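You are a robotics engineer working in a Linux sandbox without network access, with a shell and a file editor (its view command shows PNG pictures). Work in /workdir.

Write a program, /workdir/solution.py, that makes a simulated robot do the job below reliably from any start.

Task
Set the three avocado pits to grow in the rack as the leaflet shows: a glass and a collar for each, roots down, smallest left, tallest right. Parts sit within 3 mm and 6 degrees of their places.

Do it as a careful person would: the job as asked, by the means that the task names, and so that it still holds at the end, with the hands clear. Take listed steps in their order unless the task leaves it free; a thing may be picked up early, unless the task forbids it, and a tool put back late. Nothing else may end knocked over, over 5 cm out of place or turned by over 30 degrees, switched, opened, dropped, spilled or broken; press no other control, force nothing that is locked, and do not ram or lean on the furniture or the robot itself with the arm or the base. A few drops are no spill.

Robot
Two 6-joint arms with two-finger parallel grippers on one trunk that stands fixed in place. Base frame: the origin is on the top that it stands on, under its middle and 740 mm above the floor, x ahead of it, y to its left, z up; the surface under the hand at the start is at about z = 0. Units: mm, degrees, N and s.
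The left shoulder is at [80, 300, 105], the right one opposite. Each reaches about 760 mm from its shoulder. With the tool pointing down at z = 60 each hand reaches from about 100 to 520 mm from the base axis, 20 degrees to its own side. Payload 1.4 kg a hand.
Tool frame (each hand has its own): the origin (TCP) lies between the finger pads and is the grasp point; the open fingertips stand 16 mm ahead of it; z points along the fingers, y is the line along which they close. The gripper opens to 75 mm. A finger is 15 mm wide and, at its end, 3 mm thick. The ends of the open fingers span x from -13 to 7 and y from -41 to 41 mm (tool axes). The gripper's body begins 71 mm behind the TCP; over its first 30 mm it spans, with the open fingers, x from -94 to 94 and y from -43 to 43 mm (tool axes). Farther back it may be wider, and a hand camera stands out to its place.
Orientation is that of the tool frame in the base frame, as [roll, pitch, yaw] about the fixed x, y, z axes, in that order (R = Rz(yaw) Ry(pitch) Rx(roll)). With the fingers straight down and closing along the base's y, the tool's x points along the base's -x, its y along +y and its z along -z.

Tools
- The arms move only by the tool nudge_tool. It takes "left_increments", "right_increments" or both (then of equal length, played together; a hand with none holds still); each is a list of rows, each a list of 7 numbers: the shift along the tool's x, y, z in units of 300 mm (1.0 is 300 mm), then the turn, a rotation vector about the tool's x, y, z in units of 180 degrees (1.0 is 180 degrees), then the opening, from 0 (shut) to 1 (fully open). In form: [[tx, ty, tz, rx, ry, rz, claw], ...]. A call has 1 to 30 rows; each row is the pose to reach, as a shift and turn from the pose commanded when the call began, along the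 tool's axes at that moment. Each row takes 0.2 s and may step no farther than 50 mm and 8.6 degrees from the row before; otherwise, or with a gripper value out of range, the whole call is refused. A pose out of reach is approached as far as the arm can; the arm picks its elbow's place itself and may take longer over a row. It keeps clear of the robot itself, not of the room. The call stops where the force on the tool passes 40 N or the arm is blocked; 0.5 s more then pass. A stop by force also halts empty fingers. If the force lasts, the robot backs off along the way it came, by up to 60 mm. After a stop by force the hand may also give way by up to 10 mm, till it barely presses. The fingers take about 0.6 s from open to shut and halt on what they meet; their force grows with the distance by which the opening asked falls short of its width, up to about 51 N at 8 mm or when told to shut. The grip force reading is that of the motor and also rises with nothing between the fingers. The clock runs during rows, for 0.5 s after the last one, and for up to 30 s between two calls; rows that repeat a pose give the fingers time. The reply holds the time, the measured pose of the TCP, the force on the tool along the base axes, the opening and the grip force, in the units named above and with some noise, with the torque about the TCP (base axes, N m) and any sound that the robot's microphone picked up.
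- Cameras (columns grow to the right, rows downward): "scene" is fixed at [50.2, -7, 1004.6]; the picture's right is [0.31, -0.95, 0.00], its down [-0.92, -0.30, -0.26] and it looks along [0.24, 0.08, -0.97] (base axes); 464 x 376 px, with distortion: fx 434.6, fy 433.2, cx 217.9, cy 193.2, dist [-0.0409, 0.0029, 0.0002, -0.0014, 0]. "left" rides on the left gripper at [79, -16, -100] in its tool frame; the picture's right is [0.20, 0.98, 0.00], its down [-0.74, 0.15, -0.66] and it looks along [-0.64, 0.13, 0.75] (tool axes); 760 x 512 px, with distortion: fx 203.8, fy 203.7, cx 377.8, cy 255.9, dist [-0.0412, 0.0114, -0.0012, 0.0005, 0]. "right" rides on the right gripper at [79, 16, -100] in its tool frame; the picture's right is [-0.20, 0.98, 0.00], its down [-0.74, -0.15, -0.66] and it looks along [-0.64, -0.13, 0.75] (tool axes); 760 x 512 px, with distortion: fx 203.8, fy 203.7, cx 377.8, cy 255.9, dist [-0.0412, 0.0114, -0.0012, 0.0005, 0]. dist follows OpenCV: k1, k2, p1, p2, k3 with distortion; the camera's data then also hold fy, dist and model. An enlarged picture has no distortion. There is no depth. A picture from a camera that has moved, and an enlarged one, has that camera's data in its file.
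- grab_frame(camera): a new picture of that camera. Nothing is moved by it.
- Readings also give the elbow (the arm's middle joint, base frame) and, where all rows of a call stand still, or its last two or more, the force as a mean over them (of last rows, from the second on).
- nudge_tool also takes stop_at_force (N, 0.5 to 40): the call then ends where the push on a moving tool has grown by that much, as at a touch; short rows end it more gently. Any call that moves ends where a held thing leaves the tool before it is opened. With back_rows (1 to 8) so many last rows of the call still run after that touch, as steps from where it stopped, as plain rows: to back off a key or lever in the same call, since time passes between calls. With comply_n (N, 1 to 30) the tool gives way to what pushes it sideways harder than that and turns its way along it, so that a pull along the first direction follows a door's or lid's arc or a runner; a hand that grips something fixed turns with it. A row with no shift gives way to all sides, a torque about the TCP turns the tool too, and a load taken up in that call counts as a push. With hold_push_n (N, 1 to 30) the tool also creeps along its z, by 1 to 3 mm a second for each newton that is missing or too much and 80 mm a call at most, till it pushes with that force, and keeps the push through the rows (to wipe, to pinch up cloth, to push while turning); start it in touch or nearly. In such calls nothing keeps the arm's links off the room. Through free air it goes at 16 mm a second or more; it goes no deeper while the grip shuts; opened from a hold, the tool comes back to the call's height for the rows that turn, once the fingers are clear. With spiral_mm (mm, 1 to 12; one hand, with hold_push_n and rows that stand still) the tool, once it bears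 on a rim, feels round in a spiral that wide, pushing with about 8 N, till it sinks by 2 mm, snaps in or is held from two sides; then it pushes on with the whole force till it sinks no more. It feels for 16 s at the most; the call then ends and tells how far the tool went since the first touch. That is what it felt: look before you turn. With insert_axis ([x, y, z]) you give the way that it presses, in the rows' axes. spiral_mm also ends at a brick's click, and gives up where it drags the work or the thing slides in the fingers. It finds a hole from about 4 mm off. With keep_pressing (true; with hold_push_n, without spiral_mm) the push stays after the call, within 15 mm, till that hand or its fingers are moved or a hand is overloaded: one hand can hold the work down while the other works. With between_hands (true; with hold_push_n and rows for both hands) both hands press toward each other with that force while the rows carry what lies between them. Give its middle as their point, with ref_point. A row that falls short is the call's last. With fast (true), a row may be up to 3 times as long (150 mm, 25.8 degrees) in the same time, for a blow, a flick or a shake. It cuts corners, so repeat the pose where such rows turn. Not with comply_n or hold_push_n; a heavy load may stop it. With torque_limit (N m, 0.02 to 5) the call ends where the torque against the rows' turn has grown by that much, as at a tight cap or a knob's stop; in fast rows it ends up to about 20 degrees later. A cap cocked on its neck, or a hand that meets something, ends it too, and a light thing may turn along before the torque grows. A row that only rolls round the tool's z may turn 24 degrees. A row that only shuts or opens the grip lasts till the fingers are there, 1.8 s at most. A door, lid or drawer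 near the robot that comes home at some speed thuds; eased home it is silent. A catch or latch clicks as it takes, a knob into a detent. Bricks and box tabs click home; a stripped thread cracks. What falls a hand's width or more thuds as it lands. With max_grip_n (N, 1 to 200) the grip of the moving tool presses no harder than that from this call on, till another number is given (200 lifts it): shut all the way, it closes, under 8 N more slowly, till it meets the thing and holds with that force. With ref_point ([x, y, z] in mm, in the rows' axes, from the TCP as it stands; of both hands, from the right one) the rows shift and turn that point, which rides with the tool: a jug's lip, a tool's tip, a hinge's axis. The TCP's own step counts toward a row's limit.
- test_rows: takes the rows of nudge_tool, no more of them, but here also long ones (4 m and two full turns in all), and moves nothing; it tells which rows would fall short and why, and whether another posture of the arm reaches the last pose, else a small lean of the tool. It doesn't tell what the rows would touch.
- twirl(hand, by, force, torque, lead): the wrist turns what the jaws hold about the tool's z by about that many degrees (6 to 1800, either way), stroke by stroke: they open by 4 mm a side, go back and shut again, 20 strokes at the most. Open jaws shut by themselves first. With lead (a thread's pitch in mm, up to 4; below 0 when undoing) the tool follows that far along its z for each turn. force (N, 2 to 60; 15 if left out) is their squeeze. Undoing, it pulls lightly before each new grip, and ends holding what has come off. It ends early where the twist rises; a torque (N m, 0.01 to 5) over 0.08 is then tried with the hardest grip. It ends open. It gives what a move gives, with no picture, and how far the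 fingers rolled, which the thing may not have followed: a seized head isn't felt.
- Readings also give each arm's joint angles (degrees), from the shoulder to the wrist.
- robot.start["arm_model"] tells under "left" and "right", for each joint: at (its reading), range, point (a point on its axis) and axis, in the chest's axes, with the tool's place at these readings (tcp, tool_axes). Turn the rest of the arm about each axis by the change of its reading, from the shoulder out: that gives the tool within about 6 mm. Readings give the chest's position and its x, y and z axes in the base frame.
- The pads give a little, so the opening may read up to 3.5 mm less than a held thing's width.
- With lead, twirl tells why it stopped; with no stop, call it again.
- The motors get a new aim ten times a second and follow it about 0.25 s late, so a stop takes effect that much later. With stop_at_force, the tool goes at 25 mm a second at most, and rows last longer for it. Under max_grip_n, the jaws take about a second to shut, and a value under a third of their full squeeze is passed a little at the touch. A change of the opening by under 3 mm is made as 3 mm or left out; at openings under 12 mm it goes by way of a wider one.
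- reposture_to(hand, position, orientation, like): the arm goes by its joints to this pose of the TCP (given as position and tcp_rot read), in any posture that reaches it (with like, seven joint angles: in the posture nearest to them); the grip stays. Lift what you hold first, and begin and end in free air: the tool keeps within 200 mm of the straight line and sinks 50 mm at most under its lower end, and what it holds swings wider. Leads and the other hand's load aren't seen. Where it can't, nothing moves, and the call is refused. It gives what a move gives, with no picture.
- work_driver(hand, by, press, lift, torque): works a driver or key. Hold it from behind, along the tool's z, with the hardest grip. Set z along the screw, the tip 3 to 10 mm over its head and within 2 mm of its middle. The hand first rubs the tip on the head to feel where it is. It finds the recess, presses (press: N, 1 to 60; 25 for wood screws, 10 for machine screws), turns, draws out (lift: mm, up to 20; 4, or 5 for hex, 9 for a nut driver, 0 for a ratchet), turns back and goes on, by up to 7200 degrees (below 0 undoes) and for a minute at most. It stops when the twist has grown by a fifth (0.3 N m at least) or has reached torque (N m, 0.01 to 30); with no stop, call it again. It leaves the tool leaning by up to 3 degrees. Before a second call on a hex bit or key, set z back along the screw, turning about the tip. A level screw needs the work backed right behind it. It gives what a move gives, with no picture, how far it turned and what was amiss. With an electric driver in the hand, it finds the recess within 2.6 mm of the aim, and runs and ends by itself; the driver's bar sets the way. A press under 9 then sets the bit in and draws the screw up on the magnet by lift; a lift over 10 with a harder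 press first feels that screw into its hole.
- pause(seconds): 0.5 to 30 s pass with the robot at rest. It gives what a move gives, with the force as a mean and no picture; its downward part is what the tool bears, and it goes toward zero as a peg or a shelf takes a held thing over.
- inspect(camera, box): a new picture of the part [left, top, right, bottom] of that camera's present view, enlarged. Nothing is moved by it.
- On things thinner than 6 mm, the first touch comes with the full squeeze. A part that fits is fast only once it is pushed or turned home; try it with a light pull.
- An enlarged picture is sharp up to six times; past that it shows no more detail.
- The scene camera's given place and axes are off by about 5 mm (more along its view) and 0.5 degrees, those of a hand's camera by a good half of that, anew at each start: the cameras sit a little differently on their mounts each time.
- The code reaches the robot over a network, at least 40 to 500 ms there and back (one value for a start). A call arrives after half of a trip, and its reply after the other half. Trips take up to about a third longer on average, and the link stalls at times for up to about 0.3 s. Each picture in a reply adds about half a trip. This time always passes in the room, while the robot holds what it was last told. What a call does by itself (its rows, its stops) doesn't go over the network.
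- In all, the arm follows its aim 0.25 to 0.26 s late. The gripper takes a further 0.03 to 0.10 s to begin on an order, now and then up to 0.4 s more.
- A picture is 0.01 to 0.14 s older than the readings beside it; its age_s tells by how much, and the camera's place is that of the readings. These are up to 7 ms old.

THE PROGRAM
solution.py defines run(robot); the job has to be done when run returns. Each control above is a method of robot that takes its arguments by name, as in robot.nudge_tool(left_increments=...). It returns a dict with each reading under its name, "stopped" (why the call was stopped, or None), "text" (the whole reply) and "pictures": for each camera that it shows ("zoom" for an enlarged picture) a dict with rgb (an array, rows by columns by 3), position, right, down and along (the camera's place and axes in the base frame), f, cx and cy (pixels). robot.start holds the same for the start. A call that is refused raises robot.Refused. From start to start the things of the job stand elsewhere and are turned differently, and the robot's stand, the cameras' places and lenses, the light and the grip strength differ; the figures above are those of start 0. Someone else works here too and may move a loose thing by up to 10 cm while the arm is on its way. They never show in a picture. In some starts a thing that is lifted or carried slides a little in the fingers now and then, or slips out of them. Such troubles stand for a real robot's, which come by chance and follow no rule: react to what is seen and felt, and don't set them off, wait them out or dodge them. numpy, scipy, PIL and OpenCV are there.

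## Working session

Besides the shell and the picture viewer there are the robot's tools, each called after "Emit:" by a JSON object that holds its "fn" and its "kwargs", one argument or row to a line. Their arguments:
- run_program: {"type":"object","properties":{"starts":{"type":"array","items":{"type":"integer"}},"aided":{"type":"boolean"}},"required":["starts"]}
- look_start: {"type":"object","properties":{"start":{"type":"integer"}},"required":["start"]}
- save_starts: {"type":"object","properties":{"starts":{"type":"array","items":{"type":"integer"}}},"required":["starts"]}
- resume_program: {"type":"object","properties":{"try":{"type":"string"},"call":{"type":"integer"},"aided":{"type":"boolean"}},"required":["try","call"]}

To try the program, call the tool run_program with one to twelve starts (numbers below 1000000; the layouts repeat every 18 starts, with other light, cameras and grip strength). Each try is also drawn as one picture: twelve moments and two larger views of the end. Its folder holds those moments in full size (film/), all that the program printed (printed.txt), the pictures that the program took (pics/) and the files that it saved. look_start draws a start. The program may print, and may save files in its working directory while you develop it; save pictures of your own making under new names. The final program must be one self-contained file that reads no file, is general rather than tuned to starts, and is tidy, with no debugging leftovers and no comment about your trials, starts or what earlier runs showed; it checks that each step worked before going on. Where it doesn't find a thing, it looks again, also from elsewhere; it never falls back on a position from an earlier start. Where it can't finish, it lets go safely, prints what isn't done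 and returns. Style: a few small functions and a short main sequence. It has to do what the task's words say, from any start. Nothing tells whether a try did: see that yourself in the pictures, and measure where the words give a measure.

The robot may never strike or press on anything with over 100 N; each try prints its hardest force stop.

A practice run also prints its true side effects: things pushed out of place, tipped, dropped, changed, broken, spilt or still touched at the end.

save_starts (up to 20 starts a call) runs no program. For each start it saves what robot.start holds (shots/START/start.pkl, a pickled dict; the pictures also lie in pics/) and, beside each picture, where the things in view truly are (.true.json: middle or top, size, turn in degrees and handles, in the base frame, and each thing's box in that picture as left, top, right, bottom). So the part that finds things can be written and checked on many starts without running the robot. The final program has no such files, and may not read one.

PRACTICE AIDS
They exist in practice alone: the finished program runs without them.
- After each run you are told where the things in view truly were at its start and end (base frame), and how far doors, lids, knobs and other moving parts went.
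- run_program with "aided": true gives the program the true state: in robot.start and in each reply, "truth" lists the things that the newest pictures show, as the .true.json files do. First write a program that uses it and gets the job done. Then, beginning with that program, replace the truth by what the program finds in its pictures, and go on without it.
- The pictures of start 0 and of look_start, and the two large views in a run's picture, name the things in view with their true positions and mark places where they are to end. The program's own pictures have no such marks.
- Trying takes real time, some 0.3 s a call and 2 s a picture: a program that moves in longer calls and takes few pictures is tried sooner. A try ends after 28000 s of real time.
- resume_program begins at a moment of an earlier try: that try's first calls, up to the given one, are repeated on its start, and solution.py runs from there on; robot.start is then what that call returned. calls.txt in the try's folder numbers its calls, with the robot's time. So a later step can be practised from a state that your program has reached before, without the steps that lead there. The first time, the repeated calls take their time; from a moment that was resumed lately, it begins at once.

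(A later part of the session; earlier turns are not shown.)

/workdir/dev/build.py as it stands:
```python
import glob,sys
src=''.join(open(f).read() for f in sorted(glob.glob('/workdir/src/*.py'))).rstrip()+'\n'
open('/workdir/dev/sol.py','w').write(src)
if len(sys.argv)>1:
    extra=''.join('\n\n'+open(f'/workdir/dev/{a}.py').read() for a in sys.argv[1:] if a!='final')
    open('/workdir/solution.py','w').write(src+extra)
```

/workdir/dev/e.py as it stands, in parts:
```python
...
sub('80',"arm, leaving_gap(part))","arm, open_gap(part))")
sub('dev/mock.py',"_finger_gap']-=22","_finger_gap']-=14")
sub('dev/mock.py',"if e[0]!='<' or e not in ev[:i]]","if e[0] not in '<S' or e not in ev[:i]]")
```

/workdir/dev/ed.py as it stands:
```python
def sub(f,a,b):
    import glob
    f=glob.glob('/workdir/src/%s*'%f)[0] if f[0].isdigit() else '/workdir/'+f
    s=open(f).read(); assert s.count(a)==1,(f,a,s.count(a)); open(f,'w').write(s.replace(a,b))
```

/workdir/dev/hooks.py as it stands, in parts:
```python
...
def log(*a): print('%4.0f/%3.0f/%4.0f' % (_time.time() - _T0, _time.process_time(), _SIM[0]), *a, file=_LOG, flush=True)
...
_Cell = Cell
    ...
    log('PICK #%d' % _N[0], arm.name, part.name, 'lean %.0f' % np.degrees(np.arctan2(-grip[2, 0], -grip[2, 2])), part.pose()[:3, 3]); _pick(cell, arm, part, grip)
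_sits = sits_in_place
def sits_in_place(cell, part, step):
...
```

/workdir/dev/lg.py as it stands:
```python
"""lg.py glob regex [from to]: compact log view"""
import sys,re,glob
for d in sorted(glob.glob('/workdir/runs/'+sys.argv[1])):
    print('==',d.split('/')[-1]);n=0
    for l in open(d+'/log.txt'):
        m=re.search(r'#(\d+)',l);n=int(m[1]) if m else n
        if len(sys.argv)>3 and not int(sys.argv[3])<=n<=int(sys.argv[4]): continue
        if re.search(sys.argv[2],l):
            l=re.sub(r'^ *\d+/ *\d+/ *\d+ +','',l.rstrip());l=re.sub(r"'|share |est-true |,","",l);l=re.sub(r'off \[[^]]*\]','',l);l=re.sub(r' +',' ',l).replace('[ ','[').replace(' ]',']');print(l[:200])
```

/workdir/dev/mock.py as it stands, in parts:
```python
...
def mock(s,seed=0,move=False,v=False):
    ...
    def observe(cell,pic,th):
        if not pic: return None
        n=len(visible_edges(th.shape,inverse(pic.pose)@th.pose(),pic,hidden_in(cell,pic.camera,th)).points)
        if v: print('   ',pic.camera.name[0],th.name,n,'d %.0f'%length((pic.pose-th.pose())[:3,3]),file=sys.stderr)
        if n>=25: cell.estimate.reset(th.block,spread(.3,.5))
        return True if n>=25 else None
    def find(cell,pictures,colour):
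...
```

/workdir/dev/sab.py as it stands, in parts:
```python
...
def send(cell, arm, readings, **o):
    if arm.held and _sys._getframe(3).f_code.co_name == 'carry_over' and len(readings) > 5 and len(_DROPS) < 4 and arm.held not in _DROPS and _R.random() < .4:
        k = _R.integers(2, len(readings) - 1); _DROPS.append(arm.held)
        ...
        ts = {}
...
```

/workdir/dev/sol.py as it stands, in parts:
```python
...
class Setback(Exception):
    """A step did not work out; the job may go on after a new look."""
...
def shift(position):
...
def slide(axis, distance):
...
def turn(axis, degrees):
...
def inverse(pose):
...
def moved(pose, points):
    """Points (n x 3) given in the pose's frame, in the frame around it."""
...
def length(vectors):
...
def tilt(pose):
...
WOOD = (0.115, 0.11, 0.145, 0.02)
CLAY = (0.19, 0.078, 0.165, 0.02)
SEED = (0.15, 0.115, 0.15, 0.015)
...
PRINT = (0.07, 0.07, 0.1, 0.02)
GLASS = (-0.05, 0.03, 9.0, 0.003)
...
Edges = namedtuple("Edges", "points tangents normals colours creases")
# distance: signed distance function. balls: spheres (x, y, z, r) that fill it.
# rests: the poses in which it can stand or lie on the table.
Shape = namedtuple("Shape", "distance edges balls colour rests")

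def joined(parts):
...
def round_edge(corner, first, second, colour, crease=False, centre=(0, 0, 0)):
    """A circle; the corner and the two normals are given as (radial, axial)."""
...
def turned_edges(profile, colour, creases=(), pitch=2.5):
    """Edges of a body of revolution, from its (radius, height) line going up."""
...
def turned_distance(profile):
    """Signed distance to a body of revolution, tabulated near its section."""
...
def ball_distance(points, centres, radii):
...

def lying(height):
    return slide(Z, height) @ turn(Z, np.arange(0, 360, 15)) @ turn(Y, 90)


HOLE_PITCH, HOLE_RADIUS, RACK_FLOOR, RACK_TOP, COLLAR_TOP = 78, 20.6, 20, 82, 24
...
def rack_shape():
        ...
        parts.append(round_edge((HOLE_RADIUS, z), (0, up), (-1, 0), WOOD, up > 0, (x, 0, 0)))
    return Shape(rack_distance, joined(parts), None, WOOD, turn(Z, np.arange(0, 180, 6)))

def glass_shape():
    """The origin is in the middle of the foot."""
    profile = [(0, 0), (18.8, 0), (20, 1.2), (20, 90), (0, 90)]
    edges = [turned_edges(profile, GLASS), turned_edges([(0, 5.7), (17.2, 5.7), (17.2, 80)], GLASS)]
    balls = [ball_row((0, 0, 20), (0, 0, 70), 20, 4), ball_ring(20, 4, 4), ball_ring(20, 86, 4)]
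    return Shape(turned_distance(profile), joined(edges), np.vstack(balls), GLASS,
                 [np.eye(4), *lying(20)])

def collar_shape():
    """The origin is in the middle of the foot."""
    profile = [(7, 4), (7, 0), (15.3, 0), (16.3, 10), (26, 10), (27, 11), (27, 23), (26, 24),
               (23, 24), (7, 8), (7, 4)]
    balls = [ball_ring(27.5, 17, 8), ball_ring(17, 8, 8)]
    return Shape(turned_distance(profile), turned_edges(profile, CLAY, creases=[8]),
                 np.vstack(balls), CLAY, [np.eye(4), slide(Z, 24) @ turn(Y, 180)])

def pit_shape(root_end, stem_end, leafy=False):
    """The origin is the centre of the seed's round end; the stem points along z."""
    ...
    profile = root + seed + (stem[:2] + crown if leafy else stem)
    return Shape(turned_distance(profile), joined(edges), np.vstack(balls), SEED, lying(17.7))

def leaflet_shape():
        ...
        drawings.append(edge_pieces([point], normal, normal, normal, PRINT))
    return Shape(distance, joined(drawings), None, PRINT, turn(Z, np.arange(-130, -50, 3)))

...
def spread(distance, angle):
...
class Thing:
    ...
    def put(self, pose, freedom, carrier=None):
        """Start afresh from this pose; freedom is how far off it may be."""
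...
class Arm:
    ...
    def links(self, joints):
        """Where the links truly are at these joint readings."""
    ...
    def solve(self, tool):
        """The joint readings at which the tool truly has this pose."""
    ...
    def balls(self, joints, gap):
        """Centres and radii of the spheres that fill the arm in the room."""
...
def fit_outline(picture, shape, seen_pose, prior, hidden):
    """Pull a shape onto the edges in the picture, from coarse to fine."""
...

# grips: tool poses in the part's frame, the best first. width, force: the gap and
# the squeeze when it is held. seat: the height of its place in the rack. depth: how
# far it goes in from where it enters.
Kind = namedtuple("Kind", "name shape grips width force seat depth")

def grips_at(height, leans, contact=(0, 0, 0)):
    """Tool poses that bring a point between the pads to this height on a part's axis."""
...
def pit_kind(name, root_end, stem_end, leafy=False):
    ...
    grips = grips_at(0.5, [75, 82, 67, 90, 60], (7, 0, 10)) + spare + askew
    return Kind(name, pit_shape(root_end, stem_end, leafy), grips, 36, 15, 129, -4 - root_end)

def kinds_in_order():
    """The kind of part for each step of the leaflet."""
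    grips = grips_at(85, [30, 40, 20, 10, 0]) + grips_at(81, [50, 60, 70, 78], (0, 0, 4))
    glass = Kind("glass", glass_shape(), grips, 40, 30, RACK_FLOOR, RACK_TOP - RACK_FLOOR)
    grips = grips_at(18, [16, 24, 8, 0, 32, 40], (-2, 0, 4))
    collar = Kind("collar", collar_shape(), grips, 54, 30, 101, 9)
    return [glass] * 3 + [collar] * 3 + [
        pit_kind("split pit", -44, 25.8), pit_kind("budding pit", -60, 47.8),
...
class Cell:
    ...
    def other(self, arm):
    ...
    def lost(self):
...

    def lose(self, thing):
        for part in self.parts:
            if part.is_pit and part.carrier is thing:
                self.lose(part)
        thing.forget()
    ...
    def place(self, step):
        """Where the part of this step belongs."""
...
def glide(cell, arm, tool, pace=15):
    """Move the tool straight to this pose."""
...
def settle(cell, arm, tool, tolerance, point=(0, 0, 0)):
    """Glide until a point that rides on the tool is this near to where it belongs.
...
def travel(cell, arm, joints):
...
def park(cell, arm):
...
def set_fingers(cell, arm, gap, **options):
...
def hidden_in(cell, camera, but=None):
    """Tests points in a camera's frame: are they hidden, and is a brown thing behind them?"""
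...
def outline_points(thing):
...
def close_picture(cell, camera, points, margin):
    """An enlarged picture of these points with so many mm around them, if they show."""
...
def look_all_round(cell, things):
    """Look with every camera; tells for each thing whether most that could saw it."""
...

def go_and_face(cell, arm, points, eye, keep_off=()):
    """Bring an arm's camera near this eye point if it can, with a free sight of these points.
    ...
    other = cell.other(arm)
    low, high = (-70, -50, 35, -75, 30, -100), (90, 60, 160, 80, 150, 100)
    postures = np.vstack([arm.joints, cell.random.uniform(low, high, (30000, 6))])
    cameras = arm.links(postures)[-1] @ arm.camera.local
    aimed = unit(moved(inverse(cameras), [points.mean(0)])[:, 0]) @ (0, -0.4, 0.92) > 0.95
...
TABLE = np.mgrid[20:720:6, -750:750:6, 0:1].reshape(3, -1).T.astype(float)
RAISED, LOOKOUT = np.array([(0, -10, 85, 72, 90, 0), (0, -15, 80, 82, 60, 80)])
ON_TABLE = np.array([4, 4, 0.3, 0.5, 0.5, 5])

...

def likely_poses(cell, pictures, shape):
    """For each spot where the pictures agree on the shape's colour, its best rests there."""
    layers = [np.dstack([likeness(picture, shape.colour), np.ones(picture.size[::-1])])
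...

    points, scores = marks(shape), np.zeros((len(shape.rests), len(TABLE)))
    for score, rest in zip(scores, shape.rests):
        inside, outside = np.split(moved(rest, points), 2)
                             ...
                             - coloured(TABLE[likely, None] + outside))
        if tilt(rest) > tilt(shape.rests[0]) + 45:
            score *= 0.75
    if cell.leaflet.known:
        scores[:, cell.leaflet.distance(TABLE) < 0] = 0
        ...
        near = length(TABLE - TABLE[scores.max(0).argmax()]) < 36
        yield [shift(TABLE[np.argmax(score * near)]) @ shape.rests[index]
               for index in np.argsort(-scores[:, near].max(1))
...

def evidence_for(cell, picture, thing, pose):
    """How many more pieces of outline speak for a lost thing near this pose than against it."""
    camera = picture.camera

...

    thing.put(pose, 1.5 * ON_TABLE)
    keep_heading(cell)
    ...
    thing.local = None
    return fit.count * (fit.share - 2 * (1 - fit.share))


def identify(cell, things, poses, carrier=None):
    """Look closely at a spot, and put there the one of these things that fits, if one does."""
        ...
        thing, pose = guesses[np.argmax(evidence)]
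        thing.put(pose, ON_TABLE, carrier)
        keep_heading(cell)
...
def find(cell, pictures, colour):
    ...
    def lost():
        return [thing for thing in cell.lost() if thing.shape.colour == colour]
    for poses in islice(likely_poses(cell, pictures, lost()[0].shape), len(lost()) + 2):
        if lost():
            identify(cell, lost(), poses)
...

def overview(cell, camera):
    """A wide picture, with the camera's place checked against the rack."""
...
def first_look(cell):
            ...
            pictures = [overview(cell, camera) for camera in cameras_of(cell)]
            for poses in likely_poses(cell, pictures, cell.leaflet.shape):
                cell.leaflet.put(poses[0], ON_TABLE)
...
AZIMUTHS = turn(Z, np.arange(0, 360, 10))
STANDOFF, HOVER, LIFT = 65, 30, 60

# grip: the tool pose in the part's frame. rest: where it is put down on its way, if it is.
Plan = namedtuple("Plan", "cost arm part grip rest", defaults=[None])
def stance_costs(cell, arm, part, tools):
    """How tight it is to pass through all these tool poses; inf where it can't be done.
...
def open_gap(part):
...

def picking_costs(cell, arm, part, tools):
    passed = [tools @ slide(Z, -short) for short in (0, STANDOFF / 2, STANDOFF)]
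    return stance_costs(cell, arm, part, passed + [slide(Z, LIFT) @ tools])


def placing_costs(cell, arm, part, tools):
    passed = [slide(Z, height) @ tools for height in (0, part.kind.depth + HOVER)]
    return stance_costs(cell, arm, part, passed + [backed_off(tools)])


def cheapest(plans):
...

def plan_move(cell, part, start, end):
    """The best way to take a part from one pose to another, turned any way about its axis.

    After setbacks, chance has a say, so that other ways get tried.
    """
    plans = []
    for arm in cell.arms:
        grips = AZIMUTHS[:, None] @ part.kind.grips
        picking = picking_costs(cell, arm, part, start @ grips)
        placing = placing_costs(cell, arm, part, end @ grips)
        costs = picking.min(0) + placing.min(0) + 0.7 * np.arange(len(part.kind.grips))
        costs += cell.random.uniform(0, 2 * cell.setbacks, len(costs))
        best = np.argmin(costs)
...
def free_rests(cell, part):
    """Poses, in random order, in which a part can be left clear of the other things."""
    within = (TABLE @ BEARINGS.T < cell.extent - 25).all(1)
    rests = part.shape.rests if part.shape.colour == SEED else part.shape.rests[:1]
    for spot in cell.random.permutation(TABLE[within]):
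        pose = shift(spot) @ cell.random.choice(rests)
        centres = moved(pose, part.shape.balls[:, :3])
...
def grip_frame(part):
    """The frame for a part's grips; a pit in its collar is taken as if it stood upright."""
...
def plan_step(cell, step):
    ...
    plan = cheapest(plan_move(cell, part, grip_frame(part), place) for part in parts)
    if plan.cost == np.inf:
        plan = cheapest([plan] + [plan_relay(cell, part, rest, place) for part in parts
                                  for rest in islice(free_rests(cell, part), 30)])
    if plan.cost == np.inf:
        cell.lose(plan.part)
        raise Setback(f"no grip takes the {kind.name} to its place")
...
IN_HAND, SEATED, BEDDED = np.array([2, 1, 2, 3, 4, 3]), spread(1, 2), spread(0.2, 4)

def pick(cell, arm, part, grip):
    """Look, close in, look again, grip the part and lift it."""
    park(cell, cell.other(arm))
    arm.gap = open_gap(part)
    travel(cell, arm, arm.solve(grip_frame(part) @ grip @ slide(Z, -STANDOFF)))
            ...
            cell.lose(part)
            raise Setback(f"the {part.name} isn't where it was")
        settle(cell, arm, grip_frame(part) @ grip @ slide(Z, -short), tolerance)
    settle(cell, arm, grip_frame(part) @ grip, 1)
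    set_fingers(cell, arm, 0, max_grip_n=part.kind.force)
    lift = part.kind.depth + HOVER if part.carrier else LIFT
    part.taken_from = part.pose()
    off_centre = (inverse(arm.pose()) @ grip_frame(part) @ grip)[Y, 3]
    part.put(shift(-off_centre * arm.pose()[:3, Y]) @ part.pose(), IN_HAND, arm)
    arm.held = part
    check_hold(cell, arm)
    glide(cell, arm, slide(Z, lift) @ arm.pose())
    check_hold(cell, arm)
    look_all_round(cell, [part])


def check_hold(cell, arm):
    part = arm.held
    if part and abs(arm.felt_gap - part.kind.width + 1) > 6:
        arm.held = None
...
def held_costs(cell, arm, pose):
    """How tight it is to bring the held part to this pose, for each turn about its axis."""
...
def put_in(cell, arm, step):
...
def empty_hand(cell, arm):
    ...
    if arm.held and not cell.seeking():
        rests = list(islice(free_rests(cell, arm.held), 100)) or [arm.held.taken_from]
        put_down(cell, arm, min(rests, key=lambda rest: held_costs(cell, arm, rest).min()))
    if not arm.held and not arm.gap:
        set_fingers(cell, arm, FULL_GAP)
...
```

```bash
cd /workdir/dev && cat > /tmp/e1.py <<'E'
from ed import sub
# ---- shapes
sub('20','''# distance: signed distance function. balls: spheres (x, y, z, r) that fill it.
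# rests: the poses in which it can stand or lie on the table.
Shape = namedtuple("Shape", "distance edges balls colour rests")''',
'''# distance: signed distance function. rests: the poses in which it is left on the
# table. falls: those in which a fall may leave it as well. balls: spheres
# (x, y, z, r) that fill it. middle: the height of its middle.
Shape = namedtuple("Shape", "distance edges colour rests falls balls middle",
                   defaults=[(), None, 0])''')
sub('20','''def lying(height):
    return slide(Z, height) @ turn(Z, np.arange(0, 360, 15)) @ turn(Y, 90)
''','''def tipped(profile, middle, tilts, pitch=15):
    """Poses of a body of revolution on the table, at these tilts and all ways round."""
    poses = np.array([turn(Z, way) @ turn(Y, angle) @ slide(Z, -middle) for angle in tilts
                      for way in range(0, 360 if angle % 180 else 1, pitch)])
    lowest = moved(poses, np.insert(profile, Y, 0, axis=1))[..., Z].min(1)
    return list(slide(Z, -lowest) @ poses)
''')
sub('20','Shape(rack_distance, joined(parts), None, WOOD,','Shape(rack_distance, joined(parts), WOOD,')
sub('20','''    edges = [turned_edges(profile, GLASS), turned_edges([(0, 5.7), (17.2, 5.7), (17.2, 80)], GLASS)]
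''','''    bore = [(0, 5.7), (17.2, 5.7), (17.2, 84)]
    edges = [turned_edges(profile, GLASS), turned_edges(bore, GLASS),
             round_edge((17.2, 90), (0, 1), (-1, 0), GLASS)]
''')
sub('20','''    return Shape(turned_distance(profile), joined(edges), np.vstack(balls), GLASS,
                 [np.eye(4), *lying(20)])''','''    return Shape(turned_distance(profile), joined(edges), GLASS, [np.eye(4)],
                 tipped(profile, 45, [90, 180, 70, 110]), np.vstack(balls), 45)''')
sub('20','''    profile = [(7, 4), (7, 0), (15.3, 0), (16.3, 10), (26, 10), (27, 11), (27, 23), (26, 24),
               (23, 24), (7, 8), (7, 4)]''','''    profile = [(7, 4), (7, 0), (14.7, 0), (16.3, 2), (16.3, 9), (23.5, 9), (27, 12.6), (27, 23),
               (26, 24), (23, 24), (7, 8), (7, 4)]''')
sub('20','''    return Shape(turned_distance(profile), turned_edges(profile, CLAY, creases=[8]),
                 np.vstack(balls), CLAY, [np.eye(4), slide(Z, 24) @ turn(Y, 180)])''',
'''    return Shape(turned_distance(profile), turned_edges(profile, CLAY, creases=[1, 2, 9]), CLAY,
                 [np.eye(4)], tipped(profile, 12, [180, 25, 55, 90, 125, 155], 30),
                 np.vstack(balls), 12)''')
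sub('20','''    return Shape(turned_distance(profile), joined(edges), np.vstack(balls), SEED, lying(17.7))''',
'''    return Shape(turned_distance(profile), joined(edges), SEED,
                 slide(Z, -0.7) @ tipped(seed, 0, [90]), tipped(seed, 0, [70, 110]),
                 np.vstack(balls))''')
sub('20','Shape(distance, joined(drawings), None, PRINT,','Shape(distance, joined(drawings), PRINT,')
# ---- kinds
sub('50','''# grips: tool poses in the part's frame, the best first. width, force: the gap and
# the squeeze when it is held. seat: the height of its place in the rack. depth: how
# far it goes in from where it enters.
Kind = namedtuple("Kind", "name shape grips width force seat depth")''',
'''# grips: tool poses in the part's frame, the best first. offers: grips that leave room
# for the other hand's. width, force: the gap and the squeeze when it is held. seat:
# the height of its place in the rack. depth: how far it goes in from where it enters.
Kind = namedtuple("Kind", "name shape grips offers width force seat depth")''')
sub('50','''    return Kind(name, pit_shape(root_end, stem_end, leafy), grips, 36, 15, 129, -4 - root_end)''',
'''    return Kind(name, pit_shape(root_end, stem_end, leafy), grips, [], 36, 15, 129, -4 - root_end)''')
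sub('50','''    grips = grips_at(85, [30, 40, 20, 10, 0]) + grips_at(81, [50, 60, 70, 78], (0, 0, 4))
    glass = Kind("glass", glass_shape(), grips, 40, 30, RACK_FLOOR, RACK_TOP - RACK_FLOOR)
    grips = grips_at(18, [16, 24, 8, 0, 32, 40], (-2, 0, 4))
    collar = Kind("collar", collar_shape(), grips, 54, 30, 101, 9)
''','''    grips = (grips_at(85, [30, 40, 20, 10, 0]) + grips_at(81, [50, 60, 70, 78], (0, 0, 4))
             + grips_at(56, [55, 45, 63], (0, 0, 6)))
    offers = (grips_at(40, [90, -90, 110, -110, 130, -130, 75, -75], (0, 0, 6))
              + grips_at(5, [180, 160, -160]))
    glass = Kind("glass", glass_shape(), grips, offers, 40, 30, RACK_FLOOR, RACK_TOP - RACK_FLOOR)
    grips = grips_at(18, [16, 24, 8, 0, 32, 40], (-2, 0, 4))
    offers = grips_at(17.5, [180, 160, -160, 135, -135, 110, -110, 90, -90], (0.5, 0, 12))
    collar = Kind("collar", collar_shape(), grips, offers, 54, 30, 101, 9)
''')
sub('50','''    def lose(self, thing):
        for part''','''    def lose(self, thing):
        if any(arm.held is thing for arm in self.arms):
            return
        for part''')
# ---- looking
sub('60','''def go_and_face(cell, arm, points, eye, keep_off=()):''','''def random_postures(cell):
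    low, high = (-70, -50, 35, -75, 30, -100), (90, 60, 160, 80, 150, 100)
    return cell.random.uniform(low, high, (30000, 6))


def go_and_face(cell, arm, points, eye, keep_off=()):''')
sub('60','''    low, high = (-70, -50, 35, -75, 30, -100), (90, 60, 160, 80, 150, 100)
    postures = np.vstack([arm.joints, cell.random.uniform(low, high, (30000, 6))])
''','''    postures = np.vstack([arm.joints, random_postures(cell)])
''')
# ---- finding
sub('70','''ON_TABLE = np.array([4, 4, 0.3, 0.5, 0.5, 5])''','''ON_TABLE, PROPPED = np.array([4, 4, 0.3, 0.5, 0.5, 5]), spread(4, 8)''')
sub('70','''def likely_poses(cell, pictures, shape):
    """For each spot where the pictures agree on the shape's colour, its best rests there."""''',
'''def likely_poses(cell, pictures, shape, rests):
    """For each spot where the pictures agree on the shape's colour, its best rests there."""''')
sub('70','''np.zeros((len(shape.rests), len(TABLE)))
    for score, rest in zip(scores, shape.rests):''','''np.zeros((len(rests), len(TABLE)))
    for score, rest in zip(scores, rests):''')
sub('70','''        if tilt(rest) > tilt(shape.rests[0]) + 45:
            score *= 0.75
''','')
sub('70','''@ shape.rests[index]''','''@ rests[index]''')
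sub('70','''def evidence_for(cell, picture, thing, pose):
    """How many more pieces of outline speak for a lost thing near this pose than against it."""
''','''def support(fit):
    """How many more pieces of outline speak for a fit than against it."""
    return fit.count * (fit.share - 2 * (1 - fit.share))


def freedom_at(rest):
    return PROPPED if round(tilt(rest)) % 90 else ON_TABLE


def evidence_for(cell, picture, thing, pose):
    """The support for a lost thing near this pose; a propped pose needs more."""
''')
sub('70','''    thing.put(pose, 1.5 * ON_TABLE)''','''    thing.put(pose, 1.5 * freedom_at(pose))''')
sub('70','''    return fit.count * (fit.share - 2 * (1 - fit.share))


def identify''','''    return support(fit) - 0.15 * fit.count * (freedom_at(pose) is PROPPED)


def identify''')
sub('70','''        thing.put(pose, ON_TABLE, carrier)''','''        thing.put(pose, freedom_at(pose), carrier)''')
sub('70','''    for poses in islice(likely_poses(cell, pictures, lost()[0].shape), len(lost()) + 2):
''','''    shape, missed = lost()[0].shape, any(thing.last_seen is not None for thing in lost())
    rests = [*shape.rests, *shape.falls] if missed else shape.rests
    for poses in islice(likely_poses(cell, pictures, shape, rests), len(lost()) + 2):
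''')
sub('70','''likely_poses(cell, pictures, cell.leaflet.shape):''','''likely_poses(cell, pictures, cell.leaflet.shape, cell.leaflet.shape.rests):''')
sub('70','''def overview(cell, camera):''','''def check_ends(cell, camera, glass):
    """Make sure from close by which end of a glass is open."""
    picture = close_picture(cell, camera, outline_points(glass), 15)
    poses = glass.pose() @ [np.eye(4), slide(Z, 2 * glass.shape.middle) @ turn(Y, 180)]
    as_thought, reversed_ = (
        support(fit_outline(picture, glass.shape, inverse(camera.pose()) @ pose,
                            np.diag(spread(0.5, 0.5) ** 2), hidden_in(cell, camera, glass)))
        for pose in poses)
    if reversed_ > as_thought:
        glass.put(poses[1], glass.freedom, glass.carrier)
        raise Setback("the glass is the other way round")


def overview(cell, camera):''')
# ---- planning
sub('80','''def picking_costs(cell, arm, part, tools):
    passed = [tools @ slide(Z, -short) for short in (0, STANDOFF / 2, STANDOFF)]
    return stance_costs(cell, arm, part, passed + [slide(Z, LIFT) @ tools])
''','''def picking_costs(cell, arm, part, tools):
    passed = [tools @ slide(Z, -short) for short in (0, STANDOFF / 2, STANDOFF)]
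    return stance_costs(cell, arm, part, passed + [slide(Z, LIFT) @ tools])


def lifting_costs(cell, arm, part, start, grips):
    """The picking costs of those grips from which the part's weight doesn't twist it."""
    levers = (start @ grips - start @ slide(Z, part.shape.middle))[..., :2, 3]
    return np.where(length(levers) < 22, picking_costs(cell, arm, part, start @ grips), np.inf)
''')
sub('80','''def plan_move(cell, part, start, end):
    """The best way to take a part from one pose to another, turned any way about its axis.

    After setbacks, chance has a say, so that other ways get tried.
    """
    plans = []
    for arm in cell.arms:
        grips = AZIMUTHS[:, None] @ part.kind.grips
        picking = picking_costs(cell, arm, part, start @ grips)
        placing = placing_costs(cell, arm, part, end @ grips)
        costs = picking.min(0) + placing.min(0) + 0.7 * np.arange(len(part.kind.grips))
''','''def plan_move(cell, part, start, end=None):
    """The best way to take a part from one pose to another, turned any way about its axis.

    Without an end it is taken for the other hand. After setbacks, chance has a say, so that
    other ways get tried.
    """
    plans = []
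    for arm in cell.arms:
        grips = AZIMUTHS[:, None] @ (part.kind.offers if end is None else part.kind.grips)
        picking = lifting_costs(cell, arm, part, start, grips)
        costs = picking.min(0) + 0.7 * np.arange(len(grips[0]))
        if end is not None:
            costs += placing_costs(cell, arm, part, end @ grips).min(0)
''')
sub('80','''    rests = part.shape.rests if part.shape.colour == SEED else part.shape.rests[:1]
    for spot in cell.random.permutation(TABLE[within]):
        pose = shift(spot) @ cell.random.choice(rests)''','''    for spot in cell.random.permutation(TABLE[within]):
        pose = shift(spot) @ cell.random.choice(part.shape.rests)''')
sub('80','''    if plan.cost == np.inf:
        cell.lose(plan.part)
        raise Setback(f"no grip takes the {kind.name} to its place")
    return plan
''','''    if plan.cost == np.inf and kind.offers:
        plan = cheapest(plan_move(cell, part, grip_frame(part)) for part in parts)
    if plan.cost == np.inf:
        cell.lose(plan.part)
        raise Setback(f"no grip takes the {kind.name} to its place")
    return plan


def plan_meeting(cell, giver):
    """A posture in which an arm offers its part to the other hand, and that hand's grip."""
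    taker, part, postures = cell.other(giver), giver.held, random_postures(cell)
    grips = (AZIMUTHS[:, None] @ part.kind.grips[:5]).reshape(-1, 4, 4)
    tools = giver.links(postures)[-1]
    poses = tools @ inverse(giver.pose()) @ part.pose()
    near = np.argsort(length(poses[:, :3, 3] - MEETING_POINT))[:300]
    costs = np.array([picking_costs(cell, taker, part, pose @ grips) for pose in poses[near]])
    costs += picking_costs(cell, giver, part, tools[near])[:, None]
    for index, row in zip(near, costs):
        able = row < np.inf
        centres, radii = taker.balls(taker.solve(poses[index] @ grips[able]), open_gap(part))
        apart = ball_distance(centres, *giver.balls(postures[index], open_gap(part))) - radii
        row[able] += np.where(apart.min(-1) > 8, 3 * np.exp(-apart / 15).sum(-1), np.inf)
    if costs.min() == np.inf:
        raise Setback(f"the other hand can't take the {part.name}")
    best = np.unravel_index(np.argmin(costs), costs.shape)
    return postures[near[best[0]]], grips[best[1]]
''')
sub('80','''STANDOFF, HOVER, LIFT = 65, 30, 60
''','''STANDOFF, HOVER, LIFT = 65, 30, 60
MEETING_POINT = (330, 0, 280)
''')
sub('80','''def pick(cell, arm, part, grip):
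    """Look, close in, look again, grip the part and lift it."""
    park(cell, cell.other(arm))
    arm.gap = open_gap(part)''','''def take_hold(cell, arm, part, grip):
    """Look, close in, look again and grip the part."""
    arm.gap = open_gap(part)''')
sub('80','''            raise Setback(f"the {part.name} isn't where it was")
        settle(''','''            raise Setback(f"the {part.name} isn't where it was")
        if part.shape.colour == GLASS and part.last_seen is not None and not part.carrier:
            check_ends(cell, arm.camera, part)
        settle(''')
sub('80','''    lift = part.kind.depth + HOVER if part.carrier else LIFT
    part.taken_from = part.pose()
    off_centre = (inverse(arm.pose()) @ grip_frame(part) @ grip)[Y, 3]
    part.put(shift(-off_centre * arm.pose()[:3, Y]) @ part.pose(), IN_HAND, arm)
    arm.held = part
    check_hold(cell, arm)
    glide(cell, arm, slide(Z, lift) @ arm.pose())
    check_hold(cell, arm)
    look_all_round(cell, [part])


def check_hold(cell, arm):
    part = arm.held
    if part and''','''    check_hold(cell, arm, part)
    off_centre = (inverse(arm.pose()) @ grip_frame(part) @ grip)[Y, 3]
    part.put(shift(-off_centre * arm.pose()[:3, Y]) @ part.pose(), IN_HAND, arm)
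    arm.held = part


def pick(cell, arm, part, grip):
    lift = part.kind.depth + HOVER if part.carrier else LIFT
    park(cell, cell.other(arm))
    take_hold(cell, arm, part, grip)
    part.taken_from = part.pose()
    glide(cell, arm, slide(Z, lift) @ arm.pose())
    check_hold(cell, arm)
    look_all_round(cell, [part])


def hand_over(cell, giver):
    """Pass the held part to the other hand."""
    taker, part = cell.other(giver), giver.held
    posture, grip = plan_meeting(cell, giver)
    travel(cell, giver, posture)
    check_hold(cell, giver)
    take_hold(cell, taker, part, grip)
    giver.held = None
    set_fingers(cell, giver, open_gap(part))
    glide(cell, giver, giver.pose() @ slide(Z, -STANDOFF))
    park(cell, giver)
    check_hold(cell, taker)
    look_all_round(cell, [part])


def check_hold(cell, arm, part=None):
    part = part or arm.held
    if part and''')
sub('80','''            return None
    put_in(cell, arm, step)''','''            return None
    if part.kind.offers and held_costs(cell, arm, cell.place(step)).min() == np.inf:
        hand_over(cell, arm)
        arm = cell.other(arm)
    put_in(cell, arm, step)''')
sub('80','''        rests = list(islice(free_rests(cell, arm.held), 100)) or [arm.held.taken_from]
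        put_down(cell, arm, min(rests, key=lambda rest: held_costs(cell, arm, rest).min()))
''','''        rests = [*islice(free_rests(cell, arm.held), 100), arm.held.taken_from]
        costs = [held_costs(cell, arm, rest).min() for rest in rests[:-1]] + [1e6]
        put_down(cell, arm, rests[np.argmin(costs)])
''')
E
PYTHONPATH=. python3 /tmp/e1.py && python3 build.py && cat mock.py mm.sh xr.py x4.py
```

```text
"""Kinematic mock with oracle vision: mock.py LAYOUTS [move] [v]"""
import sys,pickle,json,time,os,glob,io,contextlib
import sol,warnings;warnings.simplefilter("ignore",UserWarning)
from sol import *
np.set_printoptions(precision=0,suppress=True,linewidth=170)
def truth(s,rng):
    ts={(t['name'],tuple(t['centre'])):t for f in glob.glob(f'/workdir/shots/{s}/pics/*.true.json') for t in json.load(open(f))['things']}.values()
    W=[]
    for t in ts:
        n,c=t['name'],t['centre']
        if 'rack' in n: W.append(['rack',shift(c[:2]+[0])@turn(Z,t['yaw'])])
        elif n=='pit nursery leaflet': W.append(['leaflet',shift(c[:2]+[0])@turn(Z,t['yaw'])@slide(Y,-76)])
        elif n=='tall glass' or n=='pit collar': W.append([n.split()[1],shift(c[:2]+[0])])
        elif 'avoc' in n:
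            k=n.split()[0];W.append([k+' pit',shift(c[:2]+[17.7])@turn(Z,rng.uniform(-125,-55))@turn(Y,90)@slide(Z,dict(leafy=-11.2,budding=6.1,split=9.1)[k])])
    rack=[w[1] for w in W if w[0]=='rack'][0]
    for n,k in [('leaflet',1),('glass',3),('collar',3),('split pit',1),('budding pit',1),('leafy pit',1)]:
        while sum(w[0]==n for w in W)<k:
            if n=='leaflet': W.append([n,shift([520,rack[1,3]+50,0])@turn(Z,-90)]);continue
            p=np.array([rng.uniform(130,420),rack[1,3]+rng.uniform(150,300)*(-1 if 'pit' in n else 1),17.7*('pit' in n)])
            if min(length(w[1][:3,3]-p) for w in W)>90 and rack_distance(moved(inverse(rack),[p]))[0]>50: W.append([n,shift(p)@(turn(Z,-90)@turn(Y,90) if 'pit' in n else np.eye(4))])
    return W
def mock(s,seed=0,move=False,v=False):
    rng=np.random.default_rng(seed*18+s);W=truth(s,rng);st=pickle.load(open(f'/workdir/shots/{s}/start.pkl','rb'));C=[];ev=[]
    shapes={k.name:k.shape for k in kinds_in_order()};shapes.update(rack=rack_shape(),leaflet=leaflet_shape())
    if move:
        for w in W:
            for _ in range(100*(w[0] not in('leaflet','rack'))):
                a=rng.uniform(0,6.3);P=shift(rng.uniform(40,100)*np.array([np.cos(a),np.sin(a),0]))@w[1];P[:3,:3]=turn(Z,rng.uniform(-40,40))[:3,:3]@P[:3,:3]
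                b=shapes[w[0]].balls;c=moved(P,b[:,:3])
                if all((shapes[o[0]].distance(moved(inverse(o[1]),c))-b[:,3]).min()>22 for o in W if o is not w) and P[0,3]>110 and min(length(P[:2,3]-(60,y)) for y in(300,-300))>130: w[1]=P;break
    class R:
        start=st;n=0;pics=0;rows=0;Refused=ValueError;r={k:v for k,v in st.items() if k.startswith(('left','right'))};worst=(99,)
        def nudge_tool(s,**k):
            R.n+=1;h='left' if 'left_increments' in k else 'right';rows=np.array(k[h+'_increments']);assert len(rows)<=30;R.rows+=len(rows);arm=C[0].arms[h=='right']
            T=shift(s.r[h+'_position']);T[:3,:3]=Rotation.from_euler('xyz',s.r[h+'_tcp_rot'],degrees=True).as_matrix()
            P=from_twist(np.vstack([np.zeros(6),rows[:,:6]*spread(300,180)]));d=twist_between(P[:-1],P[1:]);assert length(d[:,:3]).max()<50 and length(d[:,3:]).max()<8.6
            q=joints_for(arm.side,inverse(arm.foot)@T@P)
            if R.n>2 and joint_margin(q).min()<-1.5: ev.append('LIMIT%.0f'%joint_margin(q).min())
            if all(p.known for p in C[0].parts):
                near=min(C[0].parts,key=lambda p:p.distance((T@P)[:,:3,3]).min());cs,rs=arm.balls(q,max(arm.gap,arm.felt_gap));o=C[0].other(arm)
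                room=np.min([cs[...,Z],ball_distance(cs,*o.balls(o.joints,75))]+[t.distance(cs) for t in C[0].things(near)],0)-rs
                R.worst=min(R.worst,(round(room[:,2:].min()),sys._getframe(4).f_code.co_name,len(C[0].placed)))
            T=T@P[-1];s.r[h+'_position']=T[:3,3];s.r[h+'_tcp_rot']=Rotation.from_matrix(T[:3,:3]).as_euler('xyz',degrees=True)
            if rows[-1,6]: s.r[h+'_finger_gap']=rows[-1,6]*75
            elif 'max_grip_n' in k: s.r[h+'_finger_gap']-=14
            return dict(s.r,stopped=None)
        def grab_frame(s,camera): R.pics+=1;return st
        def inspect(s,camera,box): R.pics+=1;return {'pictures':{'zoom':st['pictures'][camera]}}
    def observe(cell,pic,th):
        if not pic: return None
        n=len(visible_edges(th.shape,inverse(pic.pose)@th.pose(),pic,hidden_in(cell,pic.camera,th)).points)
        if v: print('   ',pic.camera.name[0],th.name,n,'d %.0f'%length((pic.pose-th.pose())[:3,3]),file=sys.stderr)
        if n>=25: cell.estimate.reset(th.block,spread(.3,.5))
        return True if n>=25 else None
    def find(cell,pictures,colour):
        for th in [t for t in cell.lost() if t.shape.colour==colour]+[cell.leaflet]:
            for w in W:
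                if not th.known and w[0]==th.name and not any(length((t.pose()-w[1])[:3,3])<5 for t in cell.things()) and len(w)==2:
                    th.put(w[1],ON_TABLE)
                    if th is not cell.leaflet: cell.extent=np.maximum(cell.extent,(outline_points(th)@BEARINGS.T).max(0))
    def mk(r): C.append(Cell(r));return C[0]
    def pk(cell,arm,part,grip):
        ev.append('%s%s%.0f'%(arm.name[0].upper(),part.name[0],np.degrees(np.arctan2(-grip[2,0],-grip[2,2]))));w=min(W,key=lambda w:length((w[1]-part.pose())[:3,3]));pick(cell,arm,part,grip);w.append(1)
    def ps(cell,k): p=plan_step(cell,k);ev.append('%.0f:'%p.cost);return p
    sol.plan_step=ps
    def gf(cell,arm,*a):
        n=R.n;go_and_face(cell,arm,*a)
        if n==R.n: ev.append('STAY'+arm.name[0])
    sol.go_and_face=gf
    def pd(*a): put_down(*a);ev.append('DOWN')
    def sb(s,*a): Exception.__init__(s,*a);ev.append('<%s>'%a[0])
    Setback.__init__=sb
    sol.observe,sol.find,sol.Cell,sol.pick,sol.put_down=observe,find,mk,pk,pd
    sol.likely_poses=lambda c,p,sh:[[c.leaflet.pose()]];sol.lettering=lambda c,p,side:bool(lettering(c,p,side))*(2 if side<0 else -1.2)
    t=time.time()
    with contextlib.redirect_stdout(io.StringIO()): run(R())
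    ev2=[e for i,e in enumerate(ev) if e[0] not in '<S' or e not in ev[:i]]
    if 'q' not in sys.argv or len(C[0].placed)<9 or R.worst[0]<-2 or any(e[0] in '<' or 'LIM' in e for e in ev): print(s+18*seed,'OK' if len(C[0].placed)==9 else 'FAIL%d'%len(C[0].placed),'%dc %dp %dr %.0fs'%(R.n,R.pics,R.rows,time.time()-t),*R.worst,__import__('re').sub(r'\d+: .[gc]\d+ (?=\d)','',' '.join(ev2)).replace(': ',':'),flush=True)
    return C[0]
if __name__=='__main__':
    for s in eval(sys.argv[1]): mock(s%18,s//18,'move' in sys.argv,'v' in sys.argv)
cd /workdir/dev; python3 build.py; export OMP_NUM_THREADS=1 OPENBLAS_NUM_THREADS=1
python3 mock.py "list($1)[::2]" $2 $3 > /tmp/m1 2>&1 & python3 mock.py "list($1)[1::2]" $2 $3 > /tmp/m2 2>&1; wait; sort -n /tmp/m1 /tmp/m2
def resumed(robot, d, n):
    """A cell with the state that run d had at picture n."""
    import pickle
    d = '/workdir/runs/' + d
    class P:
        start = pickle.load(open(d + '/st/start.pkl', 'rb'))
        def __getattr__(s, k): return getattr(robot, k)
    c = Cell(P()); st = pickle.load(open(d + '/st/%s.pkl' % n, 'rb'))['state']; A = _all(c) + c.arms
    c.estimate.errors, c.estimate.covariance, c.extent, c.heading = st['e'], st['c'].astype(float), st['extent'], st['heading']
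    c.placed = {k: c.parts[i] for k, i in st['placed'].items()}
    for t, (l, f, k) in zip(A, st['things']): t.local, t.freedom, t.carrier = l, f, None if k is None else A[k]
    for a, v in zip(c.arms, st['arms']): a.reading, a.joints, a.felt_gap, a.gap = v[:4]; a.held = None if v[4] is None else A[v[4]]
    return c
PH=[('rot7',turn(Z,7),-2,40),('nopress',np.eye(4),2.5,40),('tilt2.5',turn(X,2.5),-1,30),('base',np.eye(4),-2,40)]
def run(robot):
    cell=resumed(robot,'022_start14','216');arm=cell.arms[0];part=arm.held;arm.read(robot.start)
    az=AZIMUTHS[np.argmin([length(twist_between(part.pose(),cell.place(3)@a)[3:]) for a in AZIMUTHS])]
    seat=cell.place(3)@az;rng=np.random.default_rng(1)
    def tr(): log('TRUTH',[(t['name'][:8],t['centre'],t['yaw'],t['tilt']) for t in robot.grab_frame(camera='left')['truth'] if length(np.array(t['centre'][:2])-(273,83))<20 or 'rack' in t['name']])
    for name,M,h,n in PH:
        settle(cell,arm,tool_for(arm,seat@M,12),.5);glide(cell,arm,tool_for(arm,seat@M,12));tr()
        for k in range(n):
            off=rng.normal(0,.5,3)*(1,1,0)
            log('TRIAL',name,k,off)
            lower(cell,arm,shift(off)@tool_for(arm,seat@M,h))
            glide(cell,arm,tool_for(arm,seat@M,12))
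```

```bash
cd /workdir/dev && cat > /tmp/e2.py <<'E'
from ed import sub
sub('dev/mock.py','sol.likely_poses=lambda c,p,sh:','sol.likely_poses=lambda c,p,sh,r:')
sub('dev/mock.py','''                b=shapes[w[0]].balls;''','''                if 'fall' in sys.argv and rng.random()<.6:
                    F=[f for f in shapes[w[0]].falls if round(tilt(f))==rng.choice(dict(glass=[90,90,90,180],collar=[180,180,180,155,90]).get(w[0],[110]))] or shapes[w[0]].rests
                    t=rng.choice(dict(glass=[90,90,90,180],collar=[180,180,180,155,90,55]).get(w[0],[110,70]));F=[f for f in shapes[w[0]].falls if round(tilt(f))==t]
                    P=shift(P[:3,3]*(1,1,0))@F[rng.integers(len(F))]
                b=shapes[w[0]].balls;''')
sub('dev/mock.py','''    def sb(s,*a)''','''    def ho(cell,arm): t=time.time();hand_over(cell,arm);ev.append('HAND%.0fs'%(time.time()-t))
    sol.hand_over=ho
    def sb(s,*a)''')
E
PYTHONPATH=. python3 /tmp/e2.py; sed -i 's/\$2 \$3/$2 $3 $4/g' mm.sh; time bash mm.sh 'range(6)' x move fall
```

```text
0 FAIL2 51c 88p 484r 46s 1 pick 2 11:Lg90 HAND7s <the glass can't be placed as it is held> <the other hand can't take the glass>
1 FAIL2 59c 110p 536r 74s 4 pick 2 STAYr 5:Lg-130 HAND3s 12:Lg-75 HAND3s <the glass can't be placed as it is held> <the other hand can't take the glass>
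2 OK 166c 225p 1311r 51s 0 pick 8 41:Rs-75 DOWN 21:Rs75 32:Lb90 45:Rl-60 DOWN 22:Ll82
3 FAIL2 52c 107p 450r 46s 8 bring_part 0 6:Lg-130 HAND3s <the glass can't be placed as it is held> <the other hand can't take the glass>
4 OK 205c 318p 1626r 95s 2 bed_in 6 8:Lg110 HAND5s 5:Lc-180 HAND3s 18:Rc-90 HAND5s <the collar can't be placed as it is held> DOWN 35:Rs-90 DOWN 21:Rs75 27:Rb90 37:Rl-75 DOWN 19:Rl75
5 FAIL1 49c 102p 480r 95s 4 pick 0 31:Lg63 DOWN 6:Lg-130 HAND3s <the glass can't be placed as it is held> <the other hand can't take the glass>
real	3m36.452s
user	6m23.566s
sys	0m16.609s
```

```bash
cd /workdir/dev && cat > /tmp/e3.py <<'E'
from ed import sub
sub('80','''def plan_meeting(cell, giver):
    """A posture in which an arm offers its part to the other hand, and that hand's grip."""
    taker, part, postures = cell.other(giver), giver.held, random_postures(cell)
    grips = (AZIMUTHS[:, None] @ part.kind.grips[:5]).reshape(-1, 4, 4)
''','''def plan_meeting(cell, giver, place):
    """A posture in which an arm offers its part to the other hand, and that hand's grip.

    The grip is one that suits the place or else one of the best for the table.
    """
    taker, part, postures = cell.other(giver), giver.held, random_postures(cell)
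    grips = AZIMUTHS[:, None] @ part.kind.grips[:6]
''')
sub('80','''    costs += picking_costs(cell, giver, part, tools[near])[:, None]
''','''    costs += picking_costs(cell, giver, part, tools[near])[:, None, None]
    costs += np.minimum(placing_costs(cell, taker, part, place @ grips).min(0), range(30, 90, 10))
''')
sub('80','''    return postures[near[best[0]]], grips[best[1]]''','''    return postures[near[best[0]]], grips[best[1:]]''')
sub('80','''def hand_over(cell, giver):''','''def hand_over(cell, giver, place):''')
sub('80','''plan_meeting(cell, giver)
''','''plan_meeting(cell, giver, place)
''')
sub('80','''        hand_over(cell, arm)
''','''        hand_over(cell, arm, cell.place(step))
''')
sub('dev/mock.py','def ho(cell,arm): t=time.time();hand_over(cell,arm)','def ho(*a): t=time.time();hand_over(*a)')
sub('dev/hooks.py','_sits = sits_in_place','''_meet = plan_meeting
def plan_meeting(cell, giver, place):
    q, grip = _meet(cell, giver, place); log('MEET #%d' % _N[0], giver.name, q, 'lean %.0f' % (180 - tilt(grip))); return q, grip
_sits = sits_in_place''')
E
PYTHONPATH=. python3 /tmp/e3.py; time bash mm.sh '[0,1,3,5,6,7,8,9]' x move fall; python3 lg.py '025*' 'DROP' | cut -c1-150
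```

```text
0 OK 192c 264p 1556r 84s 1 pick 2 11:Lg90 HAND7s 19:Lc24 STAYr 6:Lc110 HAND7s 40:Rs-75 DOWN 21:Rs75 40:Rb-75 DOWN 23:Rb82 40:Rl120 DOWN 19:Ll75
1 OK 199c 304p 1679r 117s 1 bed_in 7 STAYr 5:Lg-130 HAND4s 12:Lg-75 HAND3s 5:Lc135 HAND5s 10:Lc-90 HAND4s 27:Rs82 38:Rb-90 DOWN 22:Rb67 38:Rl105 DOWN 20:Ll75
3 OK 181c 270p 1520r 67s 2 bed_in 6 6:Lg-130 HAND2s 13:Lc-180 HAND3s 14:Lc-180 HAND3s 19:Rs75 26:Rb75 42:Rl-60 DOWN 22:Ll75 STAYr
5 OK 248c 334p 2212r 162s 1 pick 7 31:Lg63 DOWN 6:Lg-130 HAND3s 15:Lg-75 HAND3s 7:Rc135 HAND6s <the collar can't be placed as it is held> DOWN 14:Rc-180 HAND3s DOWN 38:Rs120 DOWN 19:Ls75 44:Rb120 DOWN 20:Lb75 40:Rl-60 DOWN 21:Ll82 STAYr
6 OK 193c 288p 1596r 86s 2 bed_in 6 8:Lg90 HAND5s 12:Lc-180 HAND3s 12:Lc-180 HAND3s 21:Rs82 42:Rb-60 DOWN 20:Rb75 37:Rl105 DOWN 21:Rl75
7 OK 206c 264p 1798r 64s 1 bed_in 8 5:Rg-130 HAND3s <the glass can't be placed as it is held> DOWN 6:Rg-130 HAND3s DOWN 9:Rc-110 HAND4s <the collar can't be placed as it is held> DOWN 22:Rs75 23:Rb75 21:Rl67
8 OK 163c 276p 1334r 45s 2 bed_in 6 11:Lg-75 HAND3s 12:Lc-180 HAND3s 25:Rs82 24:Rb82 25:Rl82
9 OK 183c 270p 1508r 79s 1 bed_in 7 8:Lc-135 HAND3s 9:Lc-160 HAND3s 13:Lc-180 HAND3s 27:Rs90 22:Rb67 38:Rl-75 DOWN 20:Rl75
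== 025_start17
DROP #139 glass from [320.3 122. 114.8] [([413.0 152.0 20.0] 90)]
DROP #229 glass from [289.1 -23.8 114.3] [([426.0 -7.0 20.0] 90) ([413.0 152.0 20.0] 90)]
== 025_start18
DROP #159 glass from [498.8 108.4 304.] [([318.0 183.0 20.0] 90)]
DROP #424 collar from [340. 231.1 101.3] [([336.0 240.0 12.0] 0)]
== 025_start19
DROP #228 collar from [280.6 -135. 145.1] [([321.0 1.0 12.0] 180)]
DROP #272 collar from [319.5 -69.7 149.6] []
== 025_start21
DROP #119 glass from [389.1 25.9 141.] [([394.0 39.0 45.0] 0)]
DROP #240 collar from [454.1 91.8 89.7] [([461.0 141.0 12.0] 0)]
DROP #404 split pit from [412.8 -165.7 175.2] [([480.0 -232.0 18.0] 90)]
DROP #501 budding pit from [319.1 -238.7 199.3] [([399.0 -230.0 18.0] 90)]
== 025_start22
DROP #327 collar from [379.3 -18.6 142.3] [([360.0 23.0 16.0] 20)]
== 025_start23
DROP #165 glass from [306.4 -198.7 167.7] [([339.0 -151.0 45.0] 0)]
DROP #452 budding pit from [312. -228. 223.4] [([328.0 -101.0 22.0] 113)]
== 025_start24
DROP #67 glass from [433.4 -22.7 114.2] [([485.0 63.0 20.0] 90) ([467.0 168.0 45.0] 0)]
DROP #102 glass from [532.2 104.8 109.5] [([498.0 41.0 20.0] 90) ([506.0 140.0 45.0] 0)]
DROP #173 glass from [453.6 81.5 82.7] [([498.0 41.0 20.0] 90) ([385.0 127.0 20.0] 90)]
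== 025_start33
DROP #191 collar from [255.5 -82.7 140.1] []
DROP #241 collar from [259. -62.8 143.4] [([211.0 76.0 12.0] 0) ([178.0 32.0 12.0] 0) ([270.0 41.0 12.0] 180)]
real	7m3.189s
user	11m10.565s
sys	0m30.469s
```

```bash
cd /workdir/dev && sed -i 's/_R.random() < .4/_R.random() < .65/; s/len(_DROPS) < 4/len(_DROPS) < 5/' sab.py && cat > short.py <<'E'
# dev only: stops after the collars
_Cell.open_steps = lambda self: [s for s in range(6) if s not in self.placed]
E
python3 build.py hooks sab short
```

```text
(no output)
```

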